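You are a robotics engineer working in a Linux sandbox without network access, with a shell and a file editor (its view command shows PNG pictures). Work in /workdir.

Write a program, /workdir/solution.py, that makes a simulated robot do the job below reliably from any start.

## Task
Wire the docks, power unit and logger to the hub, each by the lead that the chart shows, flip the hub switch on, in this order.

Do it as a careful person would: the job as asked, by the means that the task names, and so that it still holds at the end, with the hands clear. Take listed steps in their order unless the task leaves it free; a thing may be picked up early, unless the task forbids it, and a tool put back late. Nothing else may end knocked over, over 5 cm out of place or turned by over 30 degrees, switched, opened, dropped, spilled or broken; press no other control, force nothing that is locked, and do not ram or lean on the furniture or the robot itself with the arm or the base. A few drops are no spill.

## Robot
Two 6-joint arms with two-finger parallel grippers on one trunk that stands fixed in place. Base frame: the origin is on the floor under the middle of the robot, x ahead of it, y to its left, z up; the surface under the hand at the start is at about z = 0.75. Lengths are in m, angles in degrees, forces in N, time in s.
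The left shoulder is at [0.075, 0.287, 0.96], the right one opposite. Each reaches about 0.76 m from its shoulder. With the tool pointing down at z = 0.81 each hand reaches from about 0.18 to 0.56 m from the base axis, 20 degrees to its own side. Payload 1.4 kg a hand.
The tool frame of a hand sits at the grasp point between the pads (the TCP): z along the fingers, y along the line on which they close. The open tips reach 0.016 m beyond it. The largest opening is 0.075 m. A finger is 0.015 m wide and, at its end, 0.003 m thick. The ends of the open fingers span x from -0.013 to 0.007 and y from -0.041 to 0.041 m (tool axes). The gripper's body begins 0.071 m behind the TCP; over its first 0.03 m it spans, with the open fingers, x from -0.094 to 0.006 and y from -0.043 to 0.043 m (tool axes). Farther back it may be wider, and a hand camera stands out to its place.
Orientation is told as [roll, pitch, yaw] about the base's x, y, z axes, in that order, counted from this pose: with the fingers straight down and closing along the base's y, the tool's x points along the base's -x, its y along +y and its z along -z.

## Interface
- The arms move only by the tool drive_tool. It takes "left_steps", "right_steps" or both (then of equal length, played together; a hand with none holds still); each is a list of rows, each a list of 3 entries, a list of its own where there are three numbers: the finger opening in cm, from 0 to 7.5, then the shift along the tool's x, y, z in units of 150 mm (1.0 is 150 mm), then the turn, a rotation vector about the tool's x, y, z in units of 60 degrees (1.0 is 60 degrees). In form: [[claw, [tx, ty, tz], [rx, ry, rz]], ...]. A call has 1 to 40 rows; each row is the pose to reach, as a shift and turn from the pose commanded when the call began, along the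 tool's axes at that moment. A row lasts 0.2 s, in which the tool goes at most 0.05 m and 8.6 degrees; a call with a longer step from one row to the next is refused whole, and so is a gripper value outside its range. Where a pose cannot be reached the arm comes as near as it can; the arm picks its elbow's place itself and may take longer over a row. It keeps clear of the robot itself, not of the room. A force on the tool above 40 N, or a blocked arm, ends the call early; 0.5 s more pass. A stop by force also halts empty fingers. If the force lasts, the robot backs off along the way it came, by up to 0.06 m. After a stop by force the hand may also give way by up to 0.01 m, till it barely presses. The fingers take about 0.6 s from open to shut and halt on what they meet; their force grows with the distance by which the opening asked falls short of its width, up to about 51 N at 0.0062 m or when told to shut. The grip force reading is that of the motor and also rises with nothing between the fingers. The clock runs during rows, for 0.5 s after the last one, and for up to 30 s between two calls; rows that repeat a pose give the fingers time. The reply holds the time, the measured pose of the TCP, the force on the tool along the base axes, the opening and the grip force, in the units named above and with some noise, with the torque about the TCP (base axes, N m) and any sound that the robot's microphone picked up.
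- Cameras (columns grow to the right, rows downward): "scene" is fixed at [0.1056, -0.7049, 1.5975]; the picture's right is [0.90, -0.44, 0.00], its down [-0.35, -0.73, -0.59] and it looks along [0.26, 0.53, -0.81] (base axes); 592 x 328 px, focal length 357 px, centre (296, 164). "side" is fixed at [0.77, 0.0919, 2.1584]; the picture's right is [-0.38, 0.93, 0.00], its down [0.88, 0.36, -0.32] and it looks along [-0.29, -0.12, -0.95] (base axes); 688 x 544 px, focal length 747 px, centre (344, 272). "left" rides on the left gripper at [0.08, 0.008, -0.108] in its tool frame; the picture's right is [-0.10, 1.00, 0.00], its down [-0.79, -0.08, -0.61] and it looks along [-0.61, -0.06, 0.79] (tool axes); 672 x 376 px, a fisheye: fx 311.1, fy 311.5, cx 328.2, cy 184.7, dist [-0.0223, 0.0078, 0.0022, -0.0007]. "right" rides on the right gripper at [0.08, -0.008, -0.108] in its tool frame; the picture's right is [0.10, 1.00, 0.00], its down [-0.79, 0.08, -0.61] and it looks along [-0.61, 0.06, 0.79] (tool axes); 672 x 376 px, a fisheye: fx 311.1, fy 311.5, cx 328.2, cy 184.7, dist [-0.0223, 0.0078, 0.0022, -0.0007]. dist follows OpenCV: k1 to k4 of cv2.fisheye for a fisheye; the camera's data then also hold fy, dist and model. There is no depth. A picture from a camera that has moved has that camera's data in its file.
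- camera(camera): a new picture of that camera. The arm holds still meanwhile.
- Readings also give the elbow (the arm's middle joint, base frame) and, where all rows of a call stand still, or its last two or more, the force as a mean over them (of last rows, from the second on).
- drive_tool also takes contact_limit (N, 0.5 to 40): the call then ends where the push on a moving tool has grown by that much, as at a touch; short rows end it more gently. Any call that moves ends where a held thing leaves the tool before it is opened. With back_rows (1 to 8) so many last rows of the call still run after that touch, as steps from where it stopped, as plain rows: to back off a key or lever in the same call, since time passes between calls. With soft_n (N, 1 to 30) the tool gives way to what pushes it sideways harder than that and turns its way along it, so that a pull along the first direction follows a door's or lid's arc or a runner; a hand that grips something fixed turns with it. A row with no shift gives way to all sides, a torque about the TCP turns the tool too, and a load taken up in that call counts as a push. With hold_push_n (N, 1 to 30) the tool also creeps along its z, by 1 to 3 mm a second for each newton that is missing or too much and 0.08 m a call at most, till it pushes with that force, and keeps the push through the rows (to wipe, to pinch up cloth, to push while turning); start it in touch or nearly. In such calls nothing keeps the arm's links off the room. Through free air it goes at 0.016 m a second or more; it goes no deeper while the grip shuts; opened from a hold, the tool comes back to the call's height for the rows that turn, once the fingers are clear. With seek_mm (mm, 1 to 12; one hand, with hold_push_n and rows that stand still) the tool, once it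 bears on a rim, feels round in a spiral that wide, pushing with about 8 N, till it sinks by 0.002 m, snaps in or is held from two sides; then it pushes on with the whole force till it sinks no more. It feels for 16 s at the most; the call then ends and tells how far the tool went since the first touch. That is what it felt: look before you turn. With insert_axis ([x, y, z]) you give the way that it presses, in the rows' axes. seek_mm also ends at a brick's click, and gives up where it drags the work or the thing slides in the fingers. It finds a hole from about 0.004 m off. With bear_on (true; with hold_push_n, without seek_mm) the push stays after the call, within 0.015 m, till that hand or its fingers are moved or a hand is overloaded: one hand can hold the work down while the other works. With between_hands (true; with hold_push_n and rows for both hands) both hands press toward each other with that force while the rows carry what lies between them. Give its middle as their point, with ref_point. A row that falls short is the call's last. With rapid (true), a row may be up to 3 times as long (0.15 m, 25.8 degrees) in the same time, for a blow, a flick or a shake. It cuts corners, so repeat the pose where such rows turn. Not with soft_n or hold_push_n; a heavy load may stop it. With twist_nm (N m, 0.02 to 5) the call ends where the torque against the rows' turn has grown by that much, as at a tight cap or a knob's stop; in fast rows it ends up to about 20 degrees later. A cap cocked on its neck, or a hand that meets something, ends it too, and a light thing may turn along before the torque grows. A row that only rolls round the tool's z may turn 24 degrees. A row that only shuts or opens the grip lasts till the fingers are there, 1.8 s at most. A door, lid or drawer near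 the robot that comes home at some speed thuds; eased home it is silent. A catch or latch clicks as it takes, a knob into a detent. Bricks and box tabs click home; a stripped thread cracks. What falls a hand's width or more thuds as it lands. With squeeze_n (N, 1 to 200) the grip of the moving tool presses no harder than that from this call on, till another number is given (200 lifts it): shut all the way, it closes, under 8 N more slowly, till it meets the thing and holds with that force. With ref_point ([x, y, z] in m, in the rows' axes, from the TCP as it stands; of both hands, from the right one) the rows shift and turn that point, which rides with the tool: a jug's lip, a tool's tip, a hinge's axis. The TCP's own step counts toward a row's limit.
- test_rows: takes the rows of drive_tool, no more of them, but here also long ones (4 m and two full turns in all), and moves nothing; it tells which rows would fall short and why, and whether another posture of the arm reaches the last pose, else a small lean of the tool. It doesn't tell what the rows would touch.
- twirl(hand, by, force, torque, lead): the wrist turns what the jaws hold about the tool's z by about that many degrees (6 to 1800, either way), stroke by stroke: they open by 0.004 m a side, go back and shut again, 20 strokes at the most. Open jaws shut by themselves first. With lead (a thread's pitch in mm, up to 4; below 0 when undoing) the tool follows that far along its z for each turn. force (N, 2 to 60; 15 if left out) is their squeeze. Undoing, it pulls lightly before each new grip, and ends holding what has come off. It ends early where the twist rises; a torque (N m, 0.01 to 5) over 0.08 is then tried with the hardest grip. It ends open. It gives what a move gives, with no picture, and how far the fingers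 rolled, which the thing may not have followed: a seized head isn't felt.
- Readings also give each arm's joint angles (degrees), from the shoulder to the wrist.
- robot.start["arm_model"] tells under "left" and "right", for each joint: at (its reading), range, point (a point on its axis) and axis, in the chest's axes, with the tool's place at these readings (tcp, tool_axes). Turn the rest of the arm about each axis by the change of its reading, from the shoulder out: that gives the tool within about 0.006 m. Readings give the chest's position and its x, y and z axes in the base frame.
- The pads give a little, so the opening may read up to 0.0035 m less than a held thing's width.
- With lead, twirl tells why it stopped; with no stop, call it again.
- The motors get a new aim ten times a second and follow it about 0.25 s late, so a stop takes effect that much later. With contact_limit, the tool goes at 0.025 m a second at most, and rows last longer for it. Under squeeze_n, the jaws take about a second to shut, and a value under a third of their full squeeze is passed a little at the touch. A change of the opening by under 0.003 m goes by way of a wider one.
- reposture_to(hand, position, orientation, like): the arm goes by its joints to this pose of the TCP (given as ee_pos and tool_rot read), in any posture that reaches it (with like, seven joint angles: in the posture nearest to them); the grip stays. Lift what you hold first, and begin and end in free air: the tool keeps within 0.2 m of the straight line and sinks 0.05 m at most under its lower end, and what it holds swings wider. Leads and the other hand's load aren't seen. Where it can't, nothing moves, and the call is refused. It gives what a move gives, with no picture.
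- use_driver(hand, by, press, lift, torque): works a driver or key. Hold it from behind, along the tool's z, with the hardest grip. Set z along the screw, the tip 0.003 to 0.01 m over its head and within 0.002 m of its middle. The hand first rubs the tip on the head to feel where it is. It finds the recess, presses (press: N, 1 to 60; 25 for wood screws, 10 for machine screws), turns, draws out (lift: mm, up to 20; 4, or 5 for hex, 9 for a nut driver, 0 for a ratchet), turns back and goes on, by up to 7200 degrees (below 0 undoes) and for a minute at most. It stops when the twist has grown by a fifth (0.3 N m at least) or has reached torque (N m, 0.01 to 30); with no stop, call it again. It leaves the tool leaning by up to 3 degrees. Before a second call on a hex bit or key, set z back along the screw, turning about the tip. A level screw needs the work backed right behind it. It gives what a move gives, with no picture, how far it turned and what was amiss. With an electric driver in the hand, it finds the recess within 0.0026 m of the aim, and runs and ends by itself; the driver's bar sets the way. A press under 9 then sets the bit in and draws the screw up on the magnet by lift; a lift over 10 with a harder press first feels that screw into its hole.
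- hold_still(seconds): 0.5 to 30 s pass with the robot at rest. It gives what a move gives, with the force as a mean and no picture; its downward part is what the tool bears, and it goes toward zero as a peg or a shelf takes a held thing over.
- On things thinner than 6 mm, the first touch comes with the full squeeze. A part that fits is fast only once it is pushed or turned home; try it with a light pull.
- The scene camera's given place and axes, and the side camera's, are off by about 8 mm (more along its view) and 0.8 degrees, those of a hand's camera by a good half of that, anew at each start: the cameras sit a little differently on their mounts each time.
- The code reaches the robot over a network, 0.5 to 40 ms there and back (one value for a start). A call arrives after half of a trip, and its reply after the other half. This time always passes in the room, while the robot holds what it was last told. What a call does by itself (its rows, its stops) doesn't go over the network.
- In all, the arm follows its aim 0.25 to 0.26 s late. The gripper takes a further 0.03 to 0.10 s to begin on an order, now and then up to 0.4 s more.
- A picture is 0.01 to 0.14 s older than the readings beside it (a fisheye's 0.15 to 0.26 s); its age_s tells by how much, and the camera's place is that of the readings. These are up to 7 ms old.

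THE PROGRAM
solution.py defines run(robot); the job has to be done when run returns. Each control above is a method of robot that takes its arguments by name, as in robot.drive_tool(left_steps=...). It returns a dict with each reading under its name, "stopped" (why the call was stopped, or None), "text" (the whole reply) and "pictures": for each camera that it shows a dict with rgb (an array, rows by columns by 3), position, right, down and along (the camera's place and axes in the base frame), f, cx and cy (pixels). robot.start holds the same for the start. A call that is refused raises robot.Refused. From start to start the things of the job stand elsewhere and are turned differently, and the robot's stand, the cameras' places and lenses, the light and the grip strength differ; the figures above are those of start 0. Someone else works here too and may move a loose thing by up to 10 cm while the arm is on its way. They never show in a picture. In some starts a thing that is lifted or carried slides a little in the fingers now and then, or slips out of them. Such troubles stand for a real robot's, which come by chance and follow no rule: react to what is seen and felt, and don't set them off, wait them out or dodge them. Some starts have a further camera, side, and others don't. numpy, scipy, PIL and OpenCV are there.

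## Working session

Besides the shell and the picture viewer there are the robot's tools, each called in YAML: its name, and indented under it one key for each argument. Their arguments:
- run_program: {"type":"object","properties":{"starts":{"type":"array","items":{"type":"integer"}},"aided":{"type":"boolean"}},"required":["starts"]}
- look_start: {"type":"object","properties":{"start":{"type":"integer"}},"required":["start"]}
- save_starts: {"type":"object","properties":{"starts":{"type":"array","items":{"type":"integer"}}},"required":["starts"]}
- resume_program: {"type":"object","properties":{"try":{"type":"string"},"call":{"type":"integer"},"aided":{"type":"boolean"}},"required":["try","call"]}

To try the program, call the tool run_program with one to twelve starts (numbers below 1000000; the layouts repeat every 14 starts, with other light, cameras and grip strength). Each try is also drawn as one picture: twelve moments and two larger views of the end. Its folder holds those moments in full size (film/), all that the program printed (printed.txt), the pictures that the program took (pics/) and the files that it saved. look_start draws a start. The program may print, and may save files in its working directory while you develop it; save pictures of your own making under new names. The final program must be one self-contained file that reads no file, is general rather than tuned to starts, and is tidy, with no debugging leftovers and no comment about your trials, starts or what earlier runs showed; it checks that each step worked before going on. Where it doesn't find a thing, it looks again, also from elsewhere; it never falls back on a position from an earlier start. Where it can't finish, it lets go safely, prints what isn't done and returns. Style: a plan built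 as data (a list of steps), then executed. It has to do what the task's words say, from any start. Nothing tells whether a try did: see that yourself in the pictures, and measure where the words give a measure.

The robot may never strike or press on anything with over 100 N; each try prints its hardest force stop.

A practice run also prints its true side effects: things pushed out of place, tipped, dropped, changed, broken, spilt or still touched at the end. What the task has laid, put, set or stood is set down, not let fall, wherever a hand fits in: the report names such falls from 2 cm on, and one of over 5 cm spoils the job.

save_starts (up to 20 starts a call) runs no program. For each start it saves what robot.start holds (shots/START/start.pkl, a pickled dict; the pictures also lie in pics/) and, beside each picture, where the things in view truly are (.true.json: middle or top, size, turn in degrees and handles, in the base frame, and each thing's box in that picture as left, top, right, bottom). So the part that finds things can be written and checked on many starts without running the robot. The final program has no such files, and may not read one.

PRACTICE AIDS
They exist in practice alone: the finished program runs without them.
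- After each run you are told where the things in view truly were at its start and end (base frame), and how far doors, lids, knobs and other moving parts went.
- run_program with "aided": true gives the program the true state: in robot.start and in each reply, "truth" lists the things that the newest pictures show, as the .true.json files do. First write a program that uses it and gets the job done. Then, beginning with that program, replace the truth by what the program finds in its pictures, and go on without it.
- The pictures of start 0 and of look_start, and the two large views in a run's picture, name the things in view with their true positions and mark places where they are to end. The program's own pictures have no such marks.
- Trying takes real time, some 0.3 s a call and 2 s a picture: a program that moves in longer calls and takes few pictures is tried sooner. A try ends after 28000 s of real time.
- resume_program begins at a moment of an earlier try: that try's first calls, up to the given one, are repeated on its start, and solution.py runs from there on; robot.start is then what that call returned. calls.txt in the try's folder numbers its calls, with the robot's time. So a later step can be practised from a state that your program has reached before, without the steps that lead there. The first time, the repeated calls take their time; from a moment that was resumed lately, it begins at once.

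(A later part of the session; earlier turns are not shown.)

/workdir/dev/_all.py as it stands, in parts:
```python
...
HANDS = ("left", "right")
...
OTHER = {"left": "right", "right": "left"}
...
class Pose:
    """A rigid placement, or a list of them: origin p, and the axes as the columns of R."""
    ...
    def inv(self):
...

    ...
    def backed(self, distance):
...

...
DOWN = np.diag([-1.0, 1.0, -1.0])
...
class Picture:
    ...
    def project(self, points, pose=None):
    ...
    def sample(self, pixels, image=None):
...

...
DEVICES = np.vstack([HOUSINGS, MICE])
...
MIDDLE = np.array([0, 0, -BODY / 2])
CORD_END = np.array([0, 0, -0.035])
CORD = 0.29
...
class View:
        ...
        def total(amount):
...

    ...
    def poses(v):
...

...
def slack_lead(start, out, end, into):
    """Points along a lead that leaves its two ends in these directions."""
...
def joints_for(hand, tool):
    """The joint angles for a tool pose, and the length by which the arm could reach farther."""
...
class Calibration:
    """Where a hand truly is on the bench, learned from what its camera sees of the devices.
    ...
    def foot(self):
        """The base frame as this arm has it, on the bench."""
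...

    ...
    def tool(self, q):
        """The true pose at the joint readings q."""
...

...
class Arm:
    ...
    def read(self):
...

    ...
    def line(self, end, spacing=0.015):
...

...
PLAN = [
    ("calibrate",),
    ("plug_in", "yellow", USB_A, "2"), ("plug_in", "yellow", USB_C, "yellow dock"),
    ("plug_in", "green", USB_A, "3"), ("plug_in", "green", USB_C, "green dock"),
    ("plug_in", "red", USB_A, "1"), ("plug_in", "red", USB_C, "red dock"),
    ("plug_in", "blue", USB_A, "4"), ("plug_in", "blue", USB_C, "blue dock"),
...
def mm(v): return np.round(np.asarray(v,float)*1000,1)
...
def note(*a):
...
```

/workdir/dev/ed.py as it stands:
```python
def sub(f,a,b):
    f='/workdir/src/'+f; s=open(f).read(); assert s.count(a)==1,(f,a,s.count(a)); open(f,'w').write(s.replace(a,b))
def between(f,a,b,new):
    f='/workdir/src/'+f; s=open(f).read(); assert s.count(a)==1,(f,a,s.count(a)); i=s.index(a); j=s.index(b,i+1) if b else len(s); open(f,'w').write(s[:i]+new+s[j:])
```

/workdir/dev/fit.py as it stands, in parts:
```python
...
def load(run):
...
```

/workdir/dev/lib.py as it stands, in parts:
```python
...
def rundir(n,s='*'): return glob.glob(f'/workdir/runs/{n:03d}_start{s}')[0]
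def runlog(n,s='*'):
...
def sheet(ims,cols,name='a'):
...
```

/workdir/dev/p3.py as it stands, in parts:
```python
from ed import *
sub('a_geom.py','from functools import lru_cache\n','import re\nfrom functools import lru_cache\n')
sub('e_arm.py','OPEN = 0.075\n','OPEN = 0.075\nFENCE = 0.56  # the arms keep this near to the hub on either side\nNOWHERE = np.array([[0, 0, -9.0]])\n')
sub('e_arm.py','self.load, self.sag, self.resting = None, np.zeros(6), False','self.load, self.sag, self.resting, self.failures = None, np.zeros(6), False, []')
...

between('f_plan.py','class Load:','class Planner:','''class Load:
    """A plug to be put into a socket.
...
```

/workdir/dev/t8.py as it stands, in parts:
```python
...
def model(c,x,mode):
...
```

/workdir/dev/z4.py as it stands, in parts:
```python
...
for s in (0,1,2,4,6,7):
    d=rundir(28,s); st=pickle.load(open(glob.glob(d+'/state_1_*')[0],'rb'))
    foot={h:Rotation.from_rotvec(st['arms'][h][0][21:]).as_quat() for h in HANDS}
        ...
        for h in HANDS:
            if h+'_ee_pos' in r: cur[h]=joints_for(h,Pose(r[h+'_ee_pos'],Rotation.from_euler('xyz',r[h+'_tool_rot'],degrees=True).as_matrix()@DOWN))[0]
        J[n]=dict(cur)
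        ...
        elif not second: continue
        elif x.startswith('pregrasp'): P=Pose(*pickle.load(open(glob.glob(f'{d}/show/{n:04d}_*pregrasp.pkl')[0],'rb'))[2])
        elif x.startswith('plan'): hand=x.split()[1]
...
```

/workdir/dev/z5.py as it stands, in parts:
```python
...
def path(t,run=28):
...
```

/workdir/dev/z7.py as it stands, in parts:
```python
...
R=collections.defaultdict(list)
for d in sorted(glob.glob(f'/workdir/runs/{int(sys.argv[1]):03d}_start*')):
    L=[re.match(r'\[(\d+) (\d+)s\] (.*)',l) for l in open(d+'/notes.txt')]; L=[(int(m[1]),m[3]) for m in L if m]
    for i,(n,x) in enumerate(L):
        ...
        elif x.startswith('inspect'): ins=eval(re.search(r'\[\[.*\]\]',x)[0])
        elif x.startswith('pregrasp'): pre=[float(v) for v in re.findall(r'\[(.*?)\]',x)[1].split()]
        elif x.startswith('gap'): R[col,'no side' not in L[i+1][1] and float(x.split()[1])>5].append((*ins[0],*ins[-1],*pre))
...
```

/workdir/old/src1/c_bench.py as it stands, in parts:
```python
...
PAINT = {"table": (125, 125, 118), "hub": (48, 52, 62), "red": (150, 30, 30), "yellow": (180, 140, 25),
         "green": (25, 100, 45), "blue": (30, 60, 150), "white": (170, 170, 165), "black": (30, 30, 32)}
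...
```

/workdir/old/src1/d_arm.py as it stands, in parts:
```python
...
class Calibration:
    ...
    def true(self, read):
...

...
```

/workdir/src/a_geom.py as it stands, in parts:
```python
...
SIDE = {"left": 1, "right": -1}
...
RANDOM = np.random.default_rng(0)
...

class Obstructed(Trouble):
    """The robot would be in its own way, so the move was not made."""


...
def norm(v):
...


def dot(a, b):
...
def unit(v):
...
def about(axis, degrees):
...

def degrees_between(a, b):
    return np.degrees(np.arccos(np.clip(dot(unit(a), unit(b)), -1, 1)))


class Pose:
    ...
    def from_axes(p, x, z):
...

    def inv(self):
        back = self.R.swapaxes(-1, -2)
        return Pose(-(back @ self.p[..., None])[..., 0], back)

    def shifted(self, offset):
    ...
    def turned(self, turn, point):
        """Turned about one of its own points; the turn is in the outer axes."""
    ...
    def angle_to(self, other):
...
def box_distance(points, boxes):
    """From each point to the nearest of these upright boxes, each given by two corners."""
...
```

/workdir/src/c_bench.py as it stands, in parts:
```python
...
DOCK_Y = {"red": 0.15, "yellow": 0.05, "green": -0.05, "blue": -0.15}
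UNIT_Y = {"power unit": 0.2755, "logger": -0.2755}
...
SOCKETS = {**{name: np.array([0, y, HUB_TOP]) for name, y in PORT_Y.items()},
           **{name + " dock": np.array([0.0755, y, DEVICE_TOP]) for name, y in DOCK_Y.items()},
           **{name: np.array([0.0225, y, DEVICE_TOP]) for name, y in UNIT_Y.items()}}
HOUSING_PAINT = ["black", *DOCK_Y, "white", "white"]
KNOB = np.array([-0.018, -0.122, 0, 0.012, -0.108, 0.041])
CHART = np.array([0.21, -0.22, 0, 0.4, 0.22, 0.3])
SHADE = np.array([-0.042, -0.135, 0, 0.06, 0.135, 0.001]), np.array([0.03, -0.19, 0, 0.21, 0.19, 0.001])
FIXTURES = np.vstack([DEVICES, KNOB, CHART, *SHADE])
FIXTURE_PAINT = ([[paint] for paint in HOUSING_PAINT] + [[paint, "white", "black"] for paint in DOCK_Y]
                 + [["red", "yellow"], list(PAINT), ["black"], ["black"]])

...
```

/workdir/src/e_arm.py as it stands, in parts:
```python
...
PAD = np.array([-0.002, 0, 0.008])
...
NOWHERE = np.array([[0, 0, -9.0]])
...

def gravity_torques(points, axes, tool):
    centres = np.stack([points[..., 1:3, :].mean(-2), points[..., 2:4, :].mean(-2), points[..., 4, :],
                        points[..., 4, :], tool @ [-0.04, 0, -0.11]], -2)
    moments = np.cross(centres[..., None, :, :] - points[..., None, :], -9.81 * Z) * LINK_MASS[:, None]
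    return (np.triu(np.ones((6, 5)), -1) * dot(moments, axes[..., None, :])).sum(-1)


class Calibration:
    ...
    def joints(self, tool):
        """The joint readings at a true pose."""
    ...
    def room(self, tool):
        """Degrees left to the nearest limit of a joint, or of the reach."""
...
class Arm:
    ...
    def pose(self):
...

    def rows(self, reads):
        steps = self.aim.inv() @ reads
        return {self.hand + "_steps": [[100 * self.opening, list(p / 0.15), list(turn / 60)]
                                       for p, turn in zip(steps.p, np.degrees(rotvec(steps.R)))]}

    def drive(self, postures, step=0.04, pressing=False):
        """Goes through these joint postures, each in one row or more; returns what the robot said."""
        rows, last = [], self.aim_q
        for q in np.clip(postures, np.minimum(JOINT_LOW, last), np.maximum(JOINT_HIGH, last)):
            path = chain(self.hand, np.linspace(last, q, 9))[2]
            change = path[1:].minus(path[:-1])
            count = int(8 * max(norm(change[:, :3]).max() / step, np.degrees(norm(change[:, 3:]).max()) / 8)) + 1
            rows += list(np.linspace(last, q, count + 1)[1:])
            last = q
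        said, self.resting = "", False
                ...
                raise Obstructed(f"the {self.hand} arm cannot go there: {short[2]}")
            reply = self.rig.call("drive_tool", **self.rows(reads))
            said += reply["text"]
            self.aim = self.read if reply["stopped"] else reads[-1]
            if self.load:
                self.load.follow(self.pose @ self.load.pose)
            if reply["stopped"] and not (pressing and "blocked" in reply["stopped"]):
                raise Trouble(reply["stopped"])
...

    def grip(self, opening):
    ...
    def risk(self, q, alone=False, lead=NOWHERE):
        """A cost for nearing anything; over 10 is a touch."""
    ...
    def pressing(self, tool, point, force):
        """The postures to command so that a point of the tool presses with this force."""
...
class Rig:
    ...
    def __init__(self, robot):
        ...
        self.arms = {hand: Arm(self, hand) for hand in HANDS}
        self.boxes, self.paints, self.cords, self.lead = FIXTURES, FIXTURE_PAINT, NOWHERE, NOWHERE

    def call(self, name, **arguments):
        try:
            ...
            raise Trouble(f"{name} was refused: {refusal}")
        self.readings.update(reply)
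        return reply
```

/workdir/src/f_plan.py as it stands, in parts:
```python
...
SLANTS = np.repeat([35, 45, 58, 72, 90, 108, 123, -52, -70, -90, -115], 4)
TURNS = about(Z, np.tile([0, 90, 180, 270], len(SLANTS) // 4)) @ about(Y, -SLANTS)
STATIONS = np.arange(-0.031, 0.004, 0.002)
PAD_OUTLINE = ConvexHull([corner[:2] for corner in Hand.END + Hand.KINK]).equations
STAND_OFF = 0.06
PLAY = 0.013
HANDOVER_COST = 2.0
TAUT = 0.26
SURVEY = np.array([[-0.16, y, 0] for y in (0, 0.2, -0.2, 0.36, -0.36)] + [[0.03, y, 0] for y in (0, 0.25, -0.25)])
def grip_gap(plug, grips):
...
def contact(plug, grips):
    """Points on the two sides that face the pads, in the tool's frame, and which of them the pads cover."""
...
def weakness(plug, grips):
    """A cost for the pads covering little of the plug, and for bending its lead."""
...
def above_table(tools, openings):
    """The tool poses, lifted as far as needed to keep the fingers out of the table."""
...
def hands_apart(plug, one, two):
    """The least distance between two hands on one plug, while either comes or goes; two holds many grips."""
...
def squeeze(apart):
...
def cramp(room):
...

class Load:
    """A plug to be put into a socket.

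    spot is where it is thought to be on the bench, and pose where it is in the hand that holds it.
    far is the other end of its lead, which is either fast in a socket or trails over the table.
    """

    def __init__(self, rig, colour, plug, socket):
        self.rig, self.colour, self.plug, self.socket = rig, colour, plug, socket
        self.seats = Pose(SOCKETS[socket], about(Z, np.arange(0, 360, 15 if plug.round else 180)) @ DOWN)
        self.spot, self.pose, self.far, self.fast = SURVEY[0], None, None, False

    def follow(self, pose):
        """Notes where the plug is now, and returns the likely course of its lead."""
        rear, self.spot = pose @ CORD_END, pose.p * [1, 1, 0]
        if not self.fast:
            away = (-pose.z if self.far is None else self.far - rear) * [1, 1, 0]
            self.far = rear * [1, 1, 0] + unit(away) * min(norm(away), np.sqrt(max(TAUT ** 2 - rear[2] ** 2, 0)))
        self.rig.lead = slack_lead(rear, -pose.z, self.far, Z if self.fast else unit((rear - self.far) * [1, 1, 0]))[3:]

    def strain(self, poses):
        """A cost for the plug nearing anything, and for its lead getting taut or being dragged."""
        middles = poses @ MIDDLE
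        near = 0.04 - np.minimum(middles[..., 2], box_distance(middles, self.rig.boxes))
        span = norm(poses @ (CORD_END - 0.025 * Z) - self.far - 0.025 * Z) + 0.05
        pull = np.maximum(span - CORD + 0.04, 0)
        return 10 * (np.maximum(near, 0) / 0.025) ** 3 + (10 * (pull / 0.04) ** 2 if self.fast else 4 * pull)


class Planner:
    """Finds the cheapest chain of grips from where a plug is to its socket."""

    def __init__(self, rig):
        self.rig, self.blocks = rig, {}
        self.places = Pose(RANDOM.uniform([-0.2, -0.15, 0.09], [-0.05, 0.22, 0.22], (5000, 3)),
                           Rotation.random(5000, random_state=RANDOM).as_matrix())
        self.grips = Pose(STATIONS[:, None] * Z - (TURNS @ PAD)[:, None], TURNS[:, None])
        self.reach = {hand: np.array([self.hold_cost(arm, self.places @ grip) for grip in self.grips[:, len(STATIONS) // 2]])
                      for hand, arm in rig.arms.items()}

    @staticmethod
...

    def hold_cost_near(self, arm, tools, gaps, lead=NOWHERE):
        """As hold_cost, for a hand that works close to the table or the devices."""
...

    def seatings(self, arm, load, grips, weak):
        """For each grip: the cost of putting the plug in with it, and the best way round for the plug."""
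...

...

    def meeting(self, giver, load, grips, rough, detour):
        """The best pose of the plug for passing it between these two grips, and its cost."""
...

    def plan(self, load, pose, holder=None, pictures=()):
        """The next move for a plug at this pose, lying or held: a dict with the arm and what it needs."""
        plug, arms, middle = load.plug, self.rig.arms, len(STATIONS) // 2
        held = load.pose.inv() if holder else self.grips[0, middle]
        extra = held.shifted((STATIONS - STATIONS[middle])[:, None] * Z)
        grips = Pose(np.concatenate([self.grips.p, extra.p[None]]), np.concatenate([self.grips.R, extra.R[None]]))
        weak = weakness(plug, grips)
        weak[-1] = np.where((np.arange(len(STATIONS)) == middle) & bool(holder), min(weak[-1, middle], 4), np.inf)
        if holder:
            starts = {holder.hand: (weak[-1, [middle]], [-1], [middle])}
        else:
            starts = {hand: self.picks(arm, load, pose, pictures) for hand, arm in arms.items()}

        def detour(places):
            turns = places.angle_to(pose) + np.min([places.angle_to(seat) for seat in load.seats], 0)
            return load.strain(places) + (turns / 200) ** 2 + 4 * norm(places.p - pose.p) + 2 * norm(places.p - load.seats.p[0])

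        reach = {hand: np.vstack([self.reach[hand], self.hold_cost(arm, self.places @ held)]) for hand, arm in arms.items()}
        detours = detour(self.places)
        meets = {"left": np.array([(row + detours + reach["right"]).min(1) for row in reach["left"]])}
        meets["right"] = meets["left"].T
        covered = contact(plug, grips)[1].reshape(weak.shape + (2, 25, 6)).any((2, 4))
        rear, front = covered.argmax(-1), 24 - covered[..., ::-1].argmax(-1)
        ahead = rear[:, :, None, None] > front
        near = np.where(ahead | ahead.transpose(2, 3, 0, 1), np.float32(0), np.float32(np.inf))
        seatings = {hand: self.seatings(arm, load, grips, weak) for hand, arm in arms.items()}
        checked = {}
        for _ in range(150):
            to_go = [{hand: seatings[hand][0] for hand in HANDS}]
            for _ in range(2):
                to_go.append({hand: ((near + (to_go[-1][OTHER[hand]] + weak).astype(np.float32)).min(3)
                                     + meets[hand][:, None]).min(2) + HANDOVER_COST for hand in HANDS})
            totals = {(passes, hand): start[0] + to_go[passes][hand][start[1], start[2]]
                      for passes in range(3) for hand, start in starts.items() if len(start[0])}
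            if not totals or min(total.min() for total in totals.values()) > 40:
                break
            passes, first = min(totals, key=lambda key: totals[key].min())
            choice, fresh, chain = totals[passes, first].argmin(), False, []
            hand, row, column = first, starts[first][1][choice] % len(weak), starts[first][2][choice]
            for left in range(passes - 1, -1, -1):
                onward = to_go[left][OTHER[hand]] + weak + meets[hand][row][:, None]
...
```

View /workdir/view/a.png

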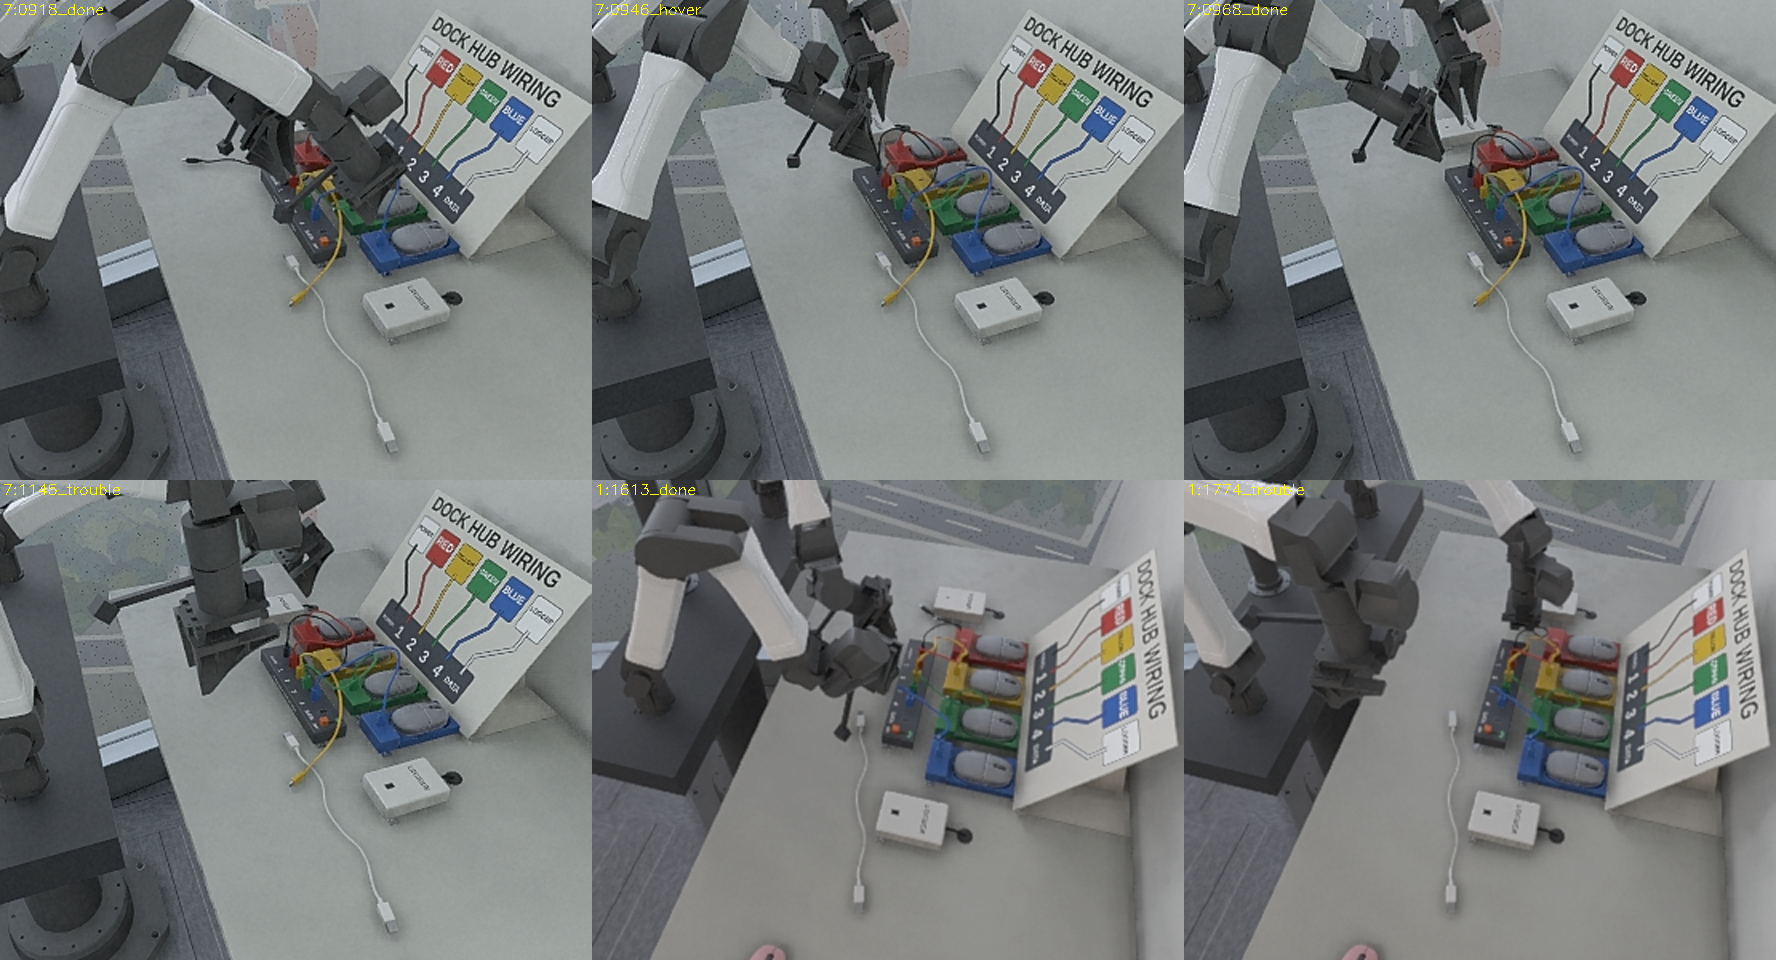

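```bash
cd /workdir/dev; python3 -c "import matplotlib; print(matplotlib.__version__)"; python3 - <<'E'
import json
t=json.load(open('/workdir/shots/0/pics/000_side.true.json')) if __import__('os').path.exists('/workdir/shots/0/pics/000_side.true.json') else None
print(str(t)[:1500])
E
ls /workdir/shots /workdir/shots/0 /workdir/shots/0/pics
```

```text
{'time_s': 0.0, 'things': [{'name': 'red lead', 'centre': [0.281, 0.067, 0.752], 'corners': [[0.274, 0.21, 0.754], [0.274, 0.21, 0.754], [0.273, -0.075, 0.754], [0.273, -0.075, 0.754]], 'top_z': 0.754, 'box': [360, 249, 494, 303]}, {'name': 'red plug', 'centre': [0.269, -0.095, 0.754], 'size': [0.016, 0.009, 0.044], 'yaw': 171.0, 'tilt': 90, 'foot_top_z': [0.75, 0.759], 'box': [341, 236, 361, 250]}, {'name': 'red plug', 'centre': [0.273, 0.229, 0.754], 'size': [0.013, 0.008, 0.042], 'yaw': 2.0, 'tilt': 90, 'foot_top_z': [0.75, 0.758], 'box': [493, 301, 514, 311]}, {'name': 'yellow lead', 'centre': [0.307, -0.35, 0.752], 'corners': [[0.307, -0.206, 0.754], [0.307, -0.206, 0.754], [0.309, -0.494, 0.754], [0.309, -0.494, 0.754]], 'top_z': 0.754, 'box': [165, 189, 293, 240]}, {'name': 'yellow plug', 'centre': [0.306, -0.185, 0.754], 'size': [0.016, 0.009, 0.044], 'yaw': 1.0, 'tilt': 90, 'foot_top_z': [0.75, 0.759], 'box': [293, 237, 314, 250]}, {'name': 'yellow plug', 'centre': [0.31, -0.514, 0.754], 'size': [0.013, 0.008, 0.042], 'yaw': -179.0, 'tilt': 90, 'foot_top_z': [0.75, 0.758], 'box': [147, 181, 166, 191]}, {'name': 'green lead', 'centre': [0.294, 0.172, 0.754], 'corners': [[0.328, 0.312, 0.754], [0.261, 0.032, 0.755], [0.261, 0.032, 0.755], [0.328, 0.312, 0.754]], 'top_z': 0.756, 'box': [412, 263, 535, 347]}, {'name': 'green plug', 'centre': [0.256, 0.012, 0.755], 'size': [0.016, 0.009, 0.044], 'yaw': 166.0, 'tilt':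 89, 'foot_top_z': [0.75, 0.76], 'box': [393, 249, 413, 
/workdir/shots:
0
1
10
11
12
13
2
3
4
5
6
7
8
9

/workdir/shots/0:
pics
start.pkl

/workdir/shots/0/pics:
000_left.json
000_left.png
000_left.true.json
000_right.json
000_right.png
000_right.true.json
000_scene.json
000_scene.png
000_scene.true.json
000_side.json
000_side.png
000_side.true.jsonTraceback (most recent call last):
  File "<string>", line 1, in <module>
    import matplotlib; print(matplotlib.__version__)
    ^^^^^^^^^^^^^^^^^
ModuleNotFoundError: No module named 'matplotlib'
```

```bash
cd /workdir/dev; cat > z8.py <<'E'
exec(open('lib.py').read())
import os,json
RUN=int(sys.argv[1]); ims=[]
COL={'red':(0,0,255),'yellow':(0,200,255),'green':(0,160,0),'blue':(255,0,0),'black':(0,0,0),'white':(150,150,150)}
for s in map(int,sys.argv[2:]):
    d=rundir(RUN,s); st=pickle.load(open(glob.glob(d+'/state_1_*')[0],'rb')); M={}
    for h in HANDS: M[h]=Calibration(h,Pose(*st['arms'][h][3])); M[h].terms=st['arms'][h][0]
    truth=json.load(open(f'/workdir/shots/{s%14}/pics/000_scene.true.json'))['things']
    if os.path.exists(f'/workdir/shots/{s%14}/pics/000_side.true.json'): truth+=json.load(open(f'/workdir/shots/{s%14}/pics/000_side.true.json'))['things']
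    cur={};J={}
    for n,name,a,r in runlog(RUN,s):
        for h in HANDS:
            if h+'_ee_pos' in r: cur[h]=joints_for(h,Pose(r[h+'_ee_pos'],Rotation.from_euler('xyz',r[h+'_tool_rot'],degrees=True).as_matrix()@DOWN))[0]
        J[n]=dict(cur)
    px=lambda p:(int(150-p[1]*300),int(75-p[0]*300))
    im=None
    for l in open(d+'/notes.txt'):
        m=re.match(r'\[(\d+) (\d+)s\] (.*)',l)
        if not m: continue
        n,t,x=m.groups(); n=int(n)
        if x.startswith('====='):
            k=int(x.split()[1]); second=k%2==0
            if k%2:
                c=PLAN[k][1]; im=np.full((180,300,3),255,np.uint8); ims.append(im); first=True
                for b in DEVICES: cv2.rectangle(im,px(b[:2]),px(b[3:5]),(200,200,200),1)
                for th in truth:
                    if th['name']==c+' plug': cv2.circle(im,px(M['left'].foot()@np.array(th['centre'])),4,COL[c],1)
                cv2.putText(im,f'{s} {c}',(2,12),0,0.4,(0,0,0),1)
        elif im is None: continue
        elif x.startswith('pregrasp'):
            P=Pose(*pickle.load(open(glob.glob(f'{d}/show/{n:04d}_*pregrasp.pkl')[0],'rb'))[2])
            if second and first: cv2.arrowedLine(im,px(P@CORD_END),px(P@(0.03*Z)),(255,0,255),2); cv2.putText(im,f'z{P.p[2]*1000:.0f}',px(P.p),0,0.35,(255,0,255),1); first=False
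            elif not second: last=P.p
        elif second: continue
        elif x.startswith('plan'): hand=x.split()[1]
        elif x.startswith('gap'): holder=hand; G=M[hand].tool(J[n][hand]).inv()@P
        elif x.startswith('taken') or x.startswith('watch'):
            Q=M[holder].tool(J[n][holder])@G; cv2.line(im,px(last),px(Q.p),COL[c],1); last=Q.p
            if x[0]=='t':
                holder=OTHER[holder]; G=M[holder].tool(J[n][holder]).inv()@Q; cv2.arrowedLine(im,px(Q@CORD_END),px(Q@(0.03*Z)),(200,150,0),1,tipLength=0.3); cv2.putText(im,f'{Q.p[2]*100:.0f}/{-np.degrees(np.arcsin(Q.z[2])):.0f}',px(Q.p),0,0.3,(200,100,0),1)
            else: T=M[holder].tool(J[n][holder]); cv2.line(im,px(T.p),px(T.backed(0.12).p),(0,200,200),3)
sheet([cv2.copyMakeBorder(i,1,1,1,1,0) for i in ims],6)
E
python3 z8.py 28 0 1 2 4 6 7
```

```text
(no output)
```

View /workdir/view/a.png

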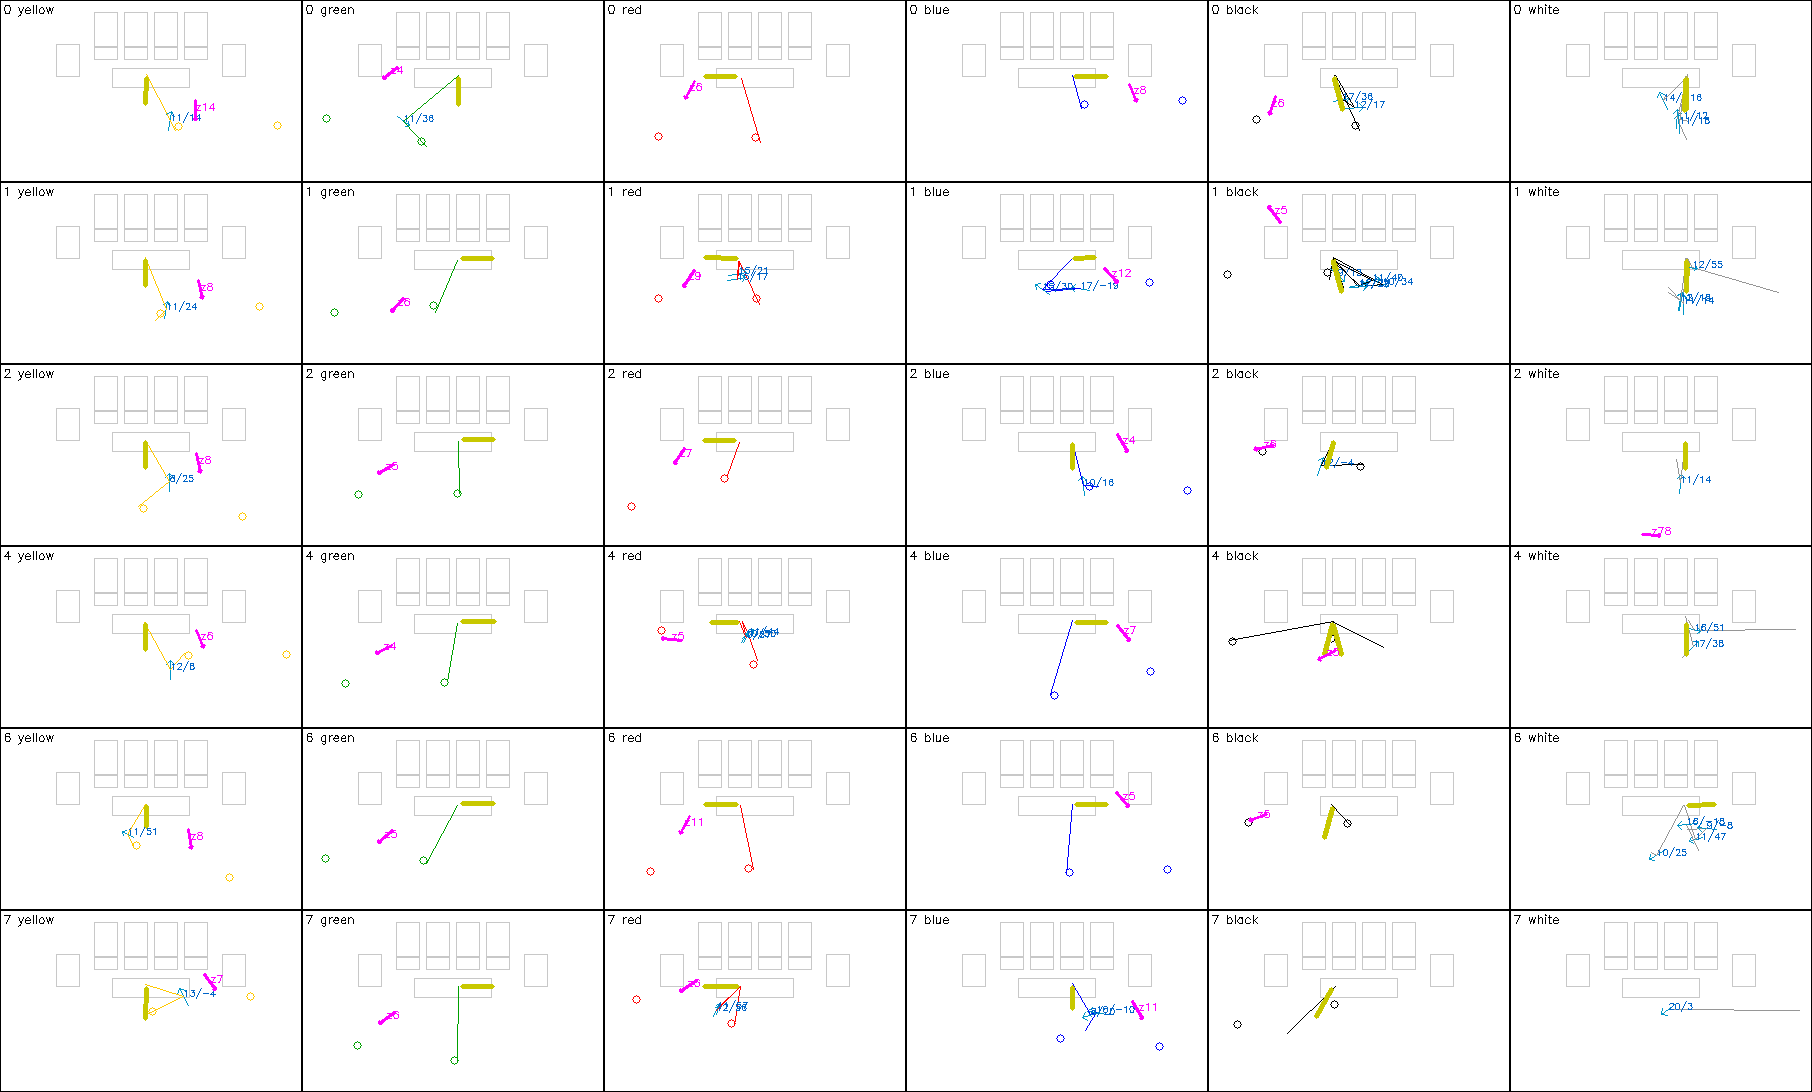

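```bash
cd /workdir; cp -r src bak/src_3; cd dev; cat > ch1.py <<'E'
exec(open('ed.py').read())
sub('a_geom.py','''def degrees_between(a, b):''','''def shortest_turn(a, b):
    """The rotations that take the unit vectors a to b."""
    return Rotation.from_quat(np.concatenate([np.cross(a, b), 1 + 1e-9 + dot(a, b)[..., None]], -1))


def wrapped(degrees, whole=360):
    return (degrees + whole / 2) % whole - whole / 2


def degrees_between(a, b):''')
sub('a_geom.py','''    def inv(self):''','''    def rotation(self):
        return Rotation.from_matrix(np.array(self.R))

    def inv(self):''')
sub('a_geom.py','''class Obstructed(Trouble):''','''class Lost(Trouble):
    """A plug was not found."""


class Obstructed(Trouble):''')
sub('c_bench.py','''FIXTURES = np.vstack([DEVICES, KNOB, CHART, *SHADE])
FIXTURE_PAINT = ([[paint] for paint in HOUSING_PAINT] + [[paint, "white", "black"] for paint in DOCK_Y]
                 + [["red", "yellow"], list(PAINT), ["black"], ["black"]])''','''MAINS_CORDS = np.array([[0.105, y - 0.016, 0, 0.16, y + 0.016, 0.015] for y in UNIT_Y.values()])
FIXTURES = np.vstack([DEVICES, KNOB, CHART, *SHADE, MAINS_CORDS])
FIXTURE_PAINT = ([[paint] for paint in HOUSING_PAINT] + [[paint, "white", "black"] for paint in DOCK_Y]
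                 + [["red", "yellow"], list(PAINT)] + [["black"]] * 4)''')
sub('e_arm.py','''def gravity_torques(''','''def wrist_turn(hand, q):
    """The tool's rotation at the joint angles q. The sign of its quaternion tells a whole turn from none."""
    s, q = SIDE[hand], q.T
    return (Rotation.from_euler("ZY", np.stack([-s * q[0], q[1:4].sum(0) - 90], -1), degrees=True)
            * Rotation.from_euler("ZXY", np.stack([s * (q[4] - 90), -s * q[5], 0 * q[5] + 90], -1), degrees=True))


def gravity_torques(''')
sub('e_arm.py','''    def rows(self, reads):''','''    def winding(self, plugs, grips):
        """360 where the arm, with these grips, has turned a plug once more than its pose tells; else 0."""
        wrist = wrist_turn(self.hand, self.model.joints(plugs @ grips))
        return 360 * (dot(wrist.as_quat(), (plugs.rotation() * grips.rotation()).as_quat()) < 0)

    def twist(self):
        """The twist of the lead in hand, but for a constant."""
        plug = self.pose @ self.load.pose
        return self.load.twists(plug) + self.winding(plug, self.load.pose.inv())

    def rows(self, reads):''')
sub('e_arm.py','''            reply = self.rig.call("drive_tool", **self.rows(reads))
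''','''            before = self.load and self.twist()
            reply = self.rig.call("drive_tool", **self.rows(reads))
''')
sub('e_arm.py','''                self.load.follow(self.pose @ self.load.pose)
''','''                self.load.twist = wrapped(self.load.twist + self.twist() - before, 720)
                self.load.follow(self.pose @ self.load.pose)
''')
sub('e_arm.py','''        self.readings.update(reply)
''','''        self.readings.update(reply)
        self.popped |= bool(re.search(r"heard:.*\\bpop", reply["text"]))
''')
sub('e_arm.py','''FIXTURES, FIXTURE_PAINT, NOWHERE, NOWHERE
''','''FIXTURES, FIXTURE_PAINT, NOWHERE, NOWHERE
        self.popped = False  # a plug was heard to come out of its socket
''')
between('f_plan.py','class Load:','    def hold_cost_near(','''class Load:
    """A plug to be put into a socket.

    spot is where it is thought to be on the bench, and pose where it is in the hand that holds it.
    far is the other end of its lead, which is either fast in a socket or trails over the table.
    twist is how far the lead has been twisted since the plug was picked up.
    """

    def __init__(self, rig, colour, plug, socket):
        self.rig, self.colour, self.plug, self.socket = rig, colour, plug, socket
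        self.spot, self.pose, self.far, self.fast = SURVEY[0], None, None, False
        self.twist, self.doubt, self.rejected = 0.0, 2, []

    @property
    def seats(self):
        """The plug's poses in the socket."""
        return Pose(SOCKETS[self.socket], about(Z, np.arange(0, 360, 15 if self.plug.round else 180)) @ DOWN)

    def follow(self, pose):
        """Notes where the plug is now, and the likely course of its lead."""
        rear, self.spot = pose @ CORD_END, pose.p * [1, 1, 0]
        if not self.fast:
            away = (-pose.z if self.far is None else self.far - rear) * [1, 1, 0]
            self.far = rear * [1, 1, 0] + unit(away) * min(norm(away), np.sqrt(max(TAUT ** 2 - rear[2] ** 2, 1e-4)))
        self.rig.lead = slack_lead(rear, -pose.z, self.far, Z if self.fast else unit((rear - self.far) * [1, 1, 0]))[3:]

    def strain(self, poses):
        """A cost for the plug nearing anything, and for its lead getting taut or being dragged."""
        middles = poses @ MIDDLE
        near = 0.04 - np.minimum(middles[..., 2], box_distance(middles, self.rig.boxes))
        span = norm(poses @ (CORD_END - 0.025 * Z) - self.far - 0.025 * Z) + 0.05
        pull = np.maximum(span - CORD + 0.04, 0)
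        return 10 * (np.maximum(near, 0) / 0.025) ** 3 + (10 * (pull / 0.04) ** 2 if self.fast else 4 * pull)

    def twists(self, poses):
        """The lead's twist with the plug at these poses, but for a constant and for whole turns of the arm."""
        along = unit((poses.p - self.far) * [1, 1, 0])
        untwisted = shortest_turn(along, poses.z) * shortest_turn(Z, along)
        rest = (untwisted.inv() * poses.rotation()).as_quat()
        return np.degrees(2 * np.arctan2(rest[..., 2], rest[..., 3]))

    def kink(self, twist):
        """A cost for twist, which makes the lead throw loops."""
        return np.minimum((twist / 120) ** 4, 15) * (1 if self.fast else 0.25)


class Planner:
    """Finds the cheapest chain of grips from where a plug is to its socket.

    The grips stand in a table with a row for each turn and a column for each station along the plug.
    places are poses of the plug in free air, at which it may pass from hand to hand.
    """

    def __init__(self, rig):
        self.rig, self.blocks = rig, {}
        self.places = Pose(RANDOM.uniform([-0.2, -0.15, 0.09], [-0.05, 0.22, 0.22], (5000, 3)),
                           Rotation.random(5000, random_state=RANDOM).as_matrix())
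        self.grips = Pose(STATIONS[:, None] * Z - (TURNS @ PAD)[:, None], TURNS[:, None])
        self.reach = {hand: [self.reach_with(arm, grip) for grip in self.grips[:, CENTRE]] for hand, arm in rig.arms.items()}

    def reach_with(self, arm, grip):
        """For each of the places: the cost of holding the plug there with this grip, and the arm's winding."""
        return self.hold_cost(arm, self.places @ grip), arm.winding(self.places, grip)

    @staticmethod
    def hold_cost(arm, tools):
        """The cost of a hand being at these poses, and of backing away from them."""
        cost = cramp(np.minimum(arm.model.room(tools), arm.model.room(tools.backed(STAND_OFF))))
        fine = np.isfinite(cost)
        for back in (0, STAND_OFF) if fine.any() else ():
            cost[fine] += 0.5 * arm.risk(arm.model.joints(tools[fine].backed(back)), alone=True)
        return cost

    def picks(self, arm, load, pose, pictures):
        """Ways to pick the plug up: cost, row and column of the grip, tool pose, the plug's width and the play."""
        plug, count = load.plug, 12000
        rows, columns = RANDOM.choice(np.flatnonzero(np.abs(SLANTS) > 50), count), RANDOM.integers(len(STATIONS), size=count)
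        level = Pose.from_axes(pose.p, np.cross(Z, pose.z) * np.sign(np.cross(Z, pose.z) @ pose.x + 1e-9), pose.z)
        roll = np.degrees(np.arctan2(level.x @ pose.y, level.x @ pose.x))
        rough = RANDOM.random((2, count)) < 0.4
        rolls = wrapped(roll, 90) * (1 if plug.round else RANDOM.random(count) ** 0.3)
        slips = rough[0] * RANDOM.normal(0, 14, count)
        skews = rough[1] * RANDOM.normal(0, 25, count)
        tools = pose.turned(about(Z, skews) @ about(pose.z, rolls + slips), MIDDLE) @ self.grips[rows, columns]
        costs = (slips / 40 if plug.round else (rolls + slips) / 16) ** 2 + (skews / 18) ** 2 + cramp(arm.model.room(tools))
        keep = np.flatnonzero(np.isfinite(costs) & (tools.z[:, 2] < -0.4) & (np.abs(tools.y[:, 2]) < 0.6))[:2500]
        if not len(keep):
            return None
        rows, columns, costs, tools = rows[keep], columns[keep], costs[keep], tools[keep]
        points, covered = contact(plug, pose.inv() @ tools)
        widths, plays = 2 * (np.abs(points[..., 1]) * covered).max(1), RANDOM.choice([0.007, 0.01, 0.015], len(keep))
        coming = above_table(tools, widths + plays)
        costs = (costs + (0.015 - plays) / 0.008 + weakness(plug, pose.inv() @ above_table(tools, widths + SNUG))
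                 + self.hold_cost_near(arm, coming, widths + plays, self.rig.lead))
        landing = np.array([[x, s, 0.013] for x in (-0.012, -0.003, 0.006) for s in (-0.5, -0.38, 0.38, 0.5)])
        spots = coming @ (landing * np.stack([1 + 0 * plays, widths + plays + 0.005, 1 + 0 * plays], -1)[:, None])
        others = [[picture.sample(picture.project(spots), picture.likeness(colour)) for picture in pictures]
                  for colour in DOCK_Y if colour != load.colour]
        return costs + np.min(others, 1).max(0).sum(-1), rows, columns, tools, widths, plays

''')
between('f_plan.py','    def seatings(','    def meeting(','''    def seating(self, arm, plug, seat, grips):
        """For each grip, the cost of pressing the plug home at this seat."""
        slants = np.degrees(np.arctan2(grips.x[..., 2], grips.z[..., 2]))
        costs, usable = np.full(slants.shape, np.inf), (slants > 20) & (slants < 71)
        if usable.any():
            tools = seat @ grips[usable]
            give = np.abs(arm.pressing(tools, PAD, -14 * Z) - arm.model.joints(tools)).max(-1)
            costs[usable] = (self.hold_cost_near(arm, tools, grip_gap(plug, grips[usable]) + 0.009)
                             + cramp(arm.model.room(tools.shifted(0.04 * Z))) + (np.maximum(give - 6, 0) / 2.5) ** 2)
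        return costs

    def block(self, plug, grips, one, two):
        """The cost of nearness between the hands, for all stations of two rows of grips."""
        key = plug.name, one, two
        if key not in self.blocks or len(TURNS) in key:
            count = len(STATIONS)
            shifts = np.arange(1 - count, count)
            apart, far = np.zeros(len(shifts)), np.abs(shifts) > 3
            apart[far] = hands_apart(plug, grips[one, 0], grips[two, 0].shifted(0.002 * shifts[far, None] * Z))
            self.blocks[key] = squeeze(apart)[np.arange(count) - np.arange(count)[:, None] + count - 1]
        return self.blocks[key]

''')
between('f_plan.py','    def plan(',None,'''    def plan(self, load, pose, holder=None, pictures=()):
        """The next move for a plug at this pose, lying or held, or None: a dict with the arm and what it needs.

        The table of grips gets a row for the present grip. Then all its rows are listed a second time,
        for the same grips with one more whole turn in the lead.
        """
        plug, arms, size = load.plug, self.rig.arms, len(TURNS) + 1
        held = load.pose.inv() if holder else self.grips[0, CENTRE]
        extra = held.shifted((STATIONS - STATIONS[CENTRE])[:, None] * Z)
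        grips = Pose(np.concatenate([self.grips.p, extra.p[None]]), np.concatenate([self.grips.R, extra.R[None]]))
        weak = weakness(plug, grips)
        weak[-1] = np.where((np.arange(len(STATIONS)) == CENTRE) & bool(holder), min(weak[-1, CENTRE], 4), np.inf)
        weak = np.vstack([weak, weak])
        offset = load.twist - load.twists(pose) - (holder.winding(pose, held) if holder else 0)

        def twists(poses, winding):
            twist = np.abs(wrapped(offset + load.twists(poses) + winding, 720))
            return np.concatenate([twist, 360 - twist])

        def detour(places):
            turns = places.angle_to(pose) + np.min([places.angle_to(seat) for seat in load.seats], 0)
            return (load.strain(places) + 0.5 * load.kink(wrapped(offset + load.twists(places))) + (turns / 200) ** 2
                    + 4 * norm(places.p - pose.p) + 2 * norm(places.p - load.seats.p[0]))

        starts, reach, seatings = {}, {}, {}
        for hand, arm in arms.items():
            costs, windings = np.swapaxes(self.reach[hand] + [self.reach_with(arm, held)], 0, 1)
            reach[hand] = np.where(twists(self.places, windings) < 180, np.vstack([costs, costs]), np.inf)
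            seatings[hand] = weak + [np.tile(self.seating(arm, plug, seat, grips), (2, 1))
                                     + load.kink(twists(seat, arm.winding(seat, grips[:, CENTRE])))[:, None] for seat in load.seats]
            if arm is holder:
                starts[hand] = weak[-1, [CENTRE]], [size - 1], [CENTRE]
            elif not holder and (picks := self.picks(arm, load, pose, pictures)):
                costs, rows, columns, tools = picks[:4]
                taken = tools @ grips[rows, columns].inv()
                wound = twists(taken, arm.winding(taken, grips[rows, columns]))[:len(rows)] > 180
                starts[hand] = costs, rows + size * wound, *picks[2:]
        detours = detour(self.places)
        meets = {"left": np.array([(row + detours + reach["right"]).min(1) for row in reach["left"]])}
        meets["right"] = meets["left"].T
        covered = contact(plug, grips)[1].reshape(size, len(STATIONS), 2, 25, 6).any((2, 4))
        covered[-1] = np.arange(25) == np.arange(25)[covered[-1, CENTRE]].sum() // max(covered[-1, CENTRE].sum(), 1)
        ahead = covered.argmax(-1)[:, :, None, None] > 24 - covered[..., ::-1].argmax(-1)
        near = np.tile(np.where(ahead | ahead.transpose(2, 3, 0, 1), np.float32(0), np.float32(np.inf)), (2, 1, 2, 1))
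        blocked, met = set(), {}
        for _ in range(400):
            to_go = [{hand: seatings[hand].min(0) for hand in HANDS}]
            for _ in range(2):
                to_go.append({hand: ((near + (to_go[-1][OTHER[hand]] + weak).astype(np.float32)).min(3)
                                     + meets[hand][:, None]).min(2) + HANDOVER_COST for hand in HANDS})
            totals = {(passes, hand): start[0] + to_go[passes][hand][start[1], start[2]]
                      + ROUND_PICK_COST * (plug.round and not holder and not passes)
                      for passes in range(3) for hand, start in starts.items()}
            if not totals or min(total.min() for total in totals.values()) > 40:
                break
            passes, first = min(totals, key=lambda key: totals[key].min())
            choice, known, chain = totals[passes, first].argmin(), len(blocked) + len(met), []
            hand, row, column = first, starts[first][1][choice], starts[first][2][choice]
            for left in range(passes - 1, -1, -1):
                onward = to_go[left][OTHER[hand]] + weak + meets[hand][row][:, None]
                next_row, next_column = np.unravel_index((near[row, column] + onward).argmin(), weak.shape)
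                one, two, key = row % size, next_row % size, (row, next_row)[::SIDE[hand]]
                if (one, two) not in blocked:
                    blocked |= {(one, two), (two, one)}
                    block = self.block(plug, grips, one, two)
                    near[one::size, :, two::size], near[two::size, :, one::size] = block[:, None], block.T[:, None]
                elif key not in met:
                    meets["left"][key], met[key] = self.meeting(
                        arms[hand], load, (grips[one, column], grips[two, next_column]),
                        detours + reach[hand][row] + reach[OTHER[hand]][next_row], detour)
                chain.append({"place": met.get(key), "grips": grips[two], "station": next_column, "onward": onward[next_row]})
                chain[-1]['say'] = (hand, (np.r_[SLANTS, 0][one], one % 4, mm(STATIONS[column])), (SLANTS[two], two % 4, mm(STATIONS[next_column])), near[row, column][next_row, next_column].round(1), meets[hand][row, next_row].round(1), weak[next_row, next_column].round(1))  #D
                hand, row, column = OTHER[hand], next_row, next_column
            if len(blocked) + len(met) == known:
                move = {"arm": arms[first], "passes": chain, "seat": load.seats[seatings[hand][:, row, column].argmin()]}
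                move.update(zip(("tool", "width", "play"), (values[choice] for values in starts[first][3:])))
                note('plan', first, passes, round(totals[passes, first].min(), 1), 'start', round(starts[first][0][choice], 1), 'seat', round(seatings[hand][:, row, column].min(), 1), 'twist', round(load.twist), round(twists(move["seat"], arms[hand].winding(move["seat"], grips[:, CENTRE]))[row]), len(blocked) // 2, len(met), *[str(c['say']) for c in chain])  #D
                return move
        note('no plan', len(blocked) // 2, len(met), {k: round(v.min(), 1) for k, v in totals.items()})  #D
        return None


''')
sub('f_plan.py','''PAD_OUTLINE =''','''CENTRE = len(STATIONS) // 2
PAD_OUTLINE =''')
sub('f_plan.py','''HANDOVER_COST = 2.0
''','''SNUG = 0.004
HANDOVER_COST = 2.0
ROUND_PICK_COST = 4.0  # a round plug tends to turn in a grip that was taken on the table
''')
E
python3 ch1.py; grep -n "heard" ../runs/028_start1/notes.txt | head -20 | cut -c1-150; cat z7.py | head -30; cat z1.py
```

```text
71:[119 172s]    robot: heard: snap
126:[236 352s]    robot: heard: snap
151:[282 412s]    robot: heard: snap
247:[501 677s]    robot: heard: snap
296:[611 843s]    robot: heard: snap
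368:[762 1018s]    robot: heard: snap | stopped in row 2 (right hand): the arm was blocked; the commanded pose is now the measured one
424:[864 1143s]    robot: heard: snap
511:[1018 1340s]    robot: heard: pop
639:[1329 1877s]    robot: heard: snap
770:[1605 2217s]    robot: heard: snap
import glob,re,sys,collections,numpy as np
R=collections.defaultdict(list)
for d in sorted(glob.glob(f'/workdir/runs/{int(sys.argv[1]):03d}_start*')):
    L=[re.match(r'\[(\d+) (\d+)s\] (.*)',l) for l in open(d+'/notes.txt')]; L=[(int(m[1]),m[3]) for m in L if m]
    for i,(n,x) in enumerate(L):
        if x.startswith('====='): col=x.split()[3] if len(x.split())>3 else ''; col=col if col in('black','white') else 'vivid'
        elif x.startswith('inspect'): ins=eval(re.search(r'\[\[.*\]\]',x)[0])
        elif x.startswith('pregrasp'): pre=[float(v) for v in re.findall(r'\[(.*?)\]',x)[1].split()]
        elif x.startswith('gap'): R[col,'no side' not in L[i+1][1] and float(x.split()[1])>5].append((*ins[0],*ins[-1],*pre))
        elif x.startswith('show'): pass
for k in sorted(R):
    a=np.array(R[k]); print(k,len(a))
    for j,nm in enumerate('fill0 sharp0 fill1 sharp1 fillp sharpp'.split()): print('   ',nm,np.sort(a[:,j])[:12])
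exec(open('lib.py').read())
import os
def dataset(colour,run=28,kind='measure'):
    out=[]
    for f in sorted(glob.glob(f'/workdir/runs/{run:03d}_start*/show/*_{kind}.pkl')):
        vs=pickle.load(open(f,'rb'))[0]
        if vs[0][4][0]==colour: out.append(f)
    return out
def tag(f): return f.split('_start')[1].split('/')[0]+':'+os.path.basename(f)[:4].lstrip('0')
if __name__=='__main__':
    fs=dataset(sys.argv[1]); print(len(fs),[tag(f) for f in fs])
    ims=[]
    for f in fs[int(sys.argv[2]):int(sys.argv[3])]:
        views,plug,pose,guess=load_show(f)
        im=np.hstack([crop_plug(v.picture,v.camera,plug,guess,half=55,sc=2,raw=True) for v in views])
        for k,v in enumerate(views):
            c=np.rint(v.picture.project(guess@MIDDLE,v.camera)).astype(int).clip(-50,750)-55
            for p in v.picture.project(guess@plug.corners[::3],v.camera):
                p=(p-c+.5)*2-.5
                if 0<=p[0]<220: cv2.circle(im,(int(p[0])+220*k,int(p[1])),1,(255,0,255),-1)
        cv2.putText(im,tag(f),(2,12),0,0.45,(0,255,255),1); ims.append(im)
    sheet(ims,4)
```

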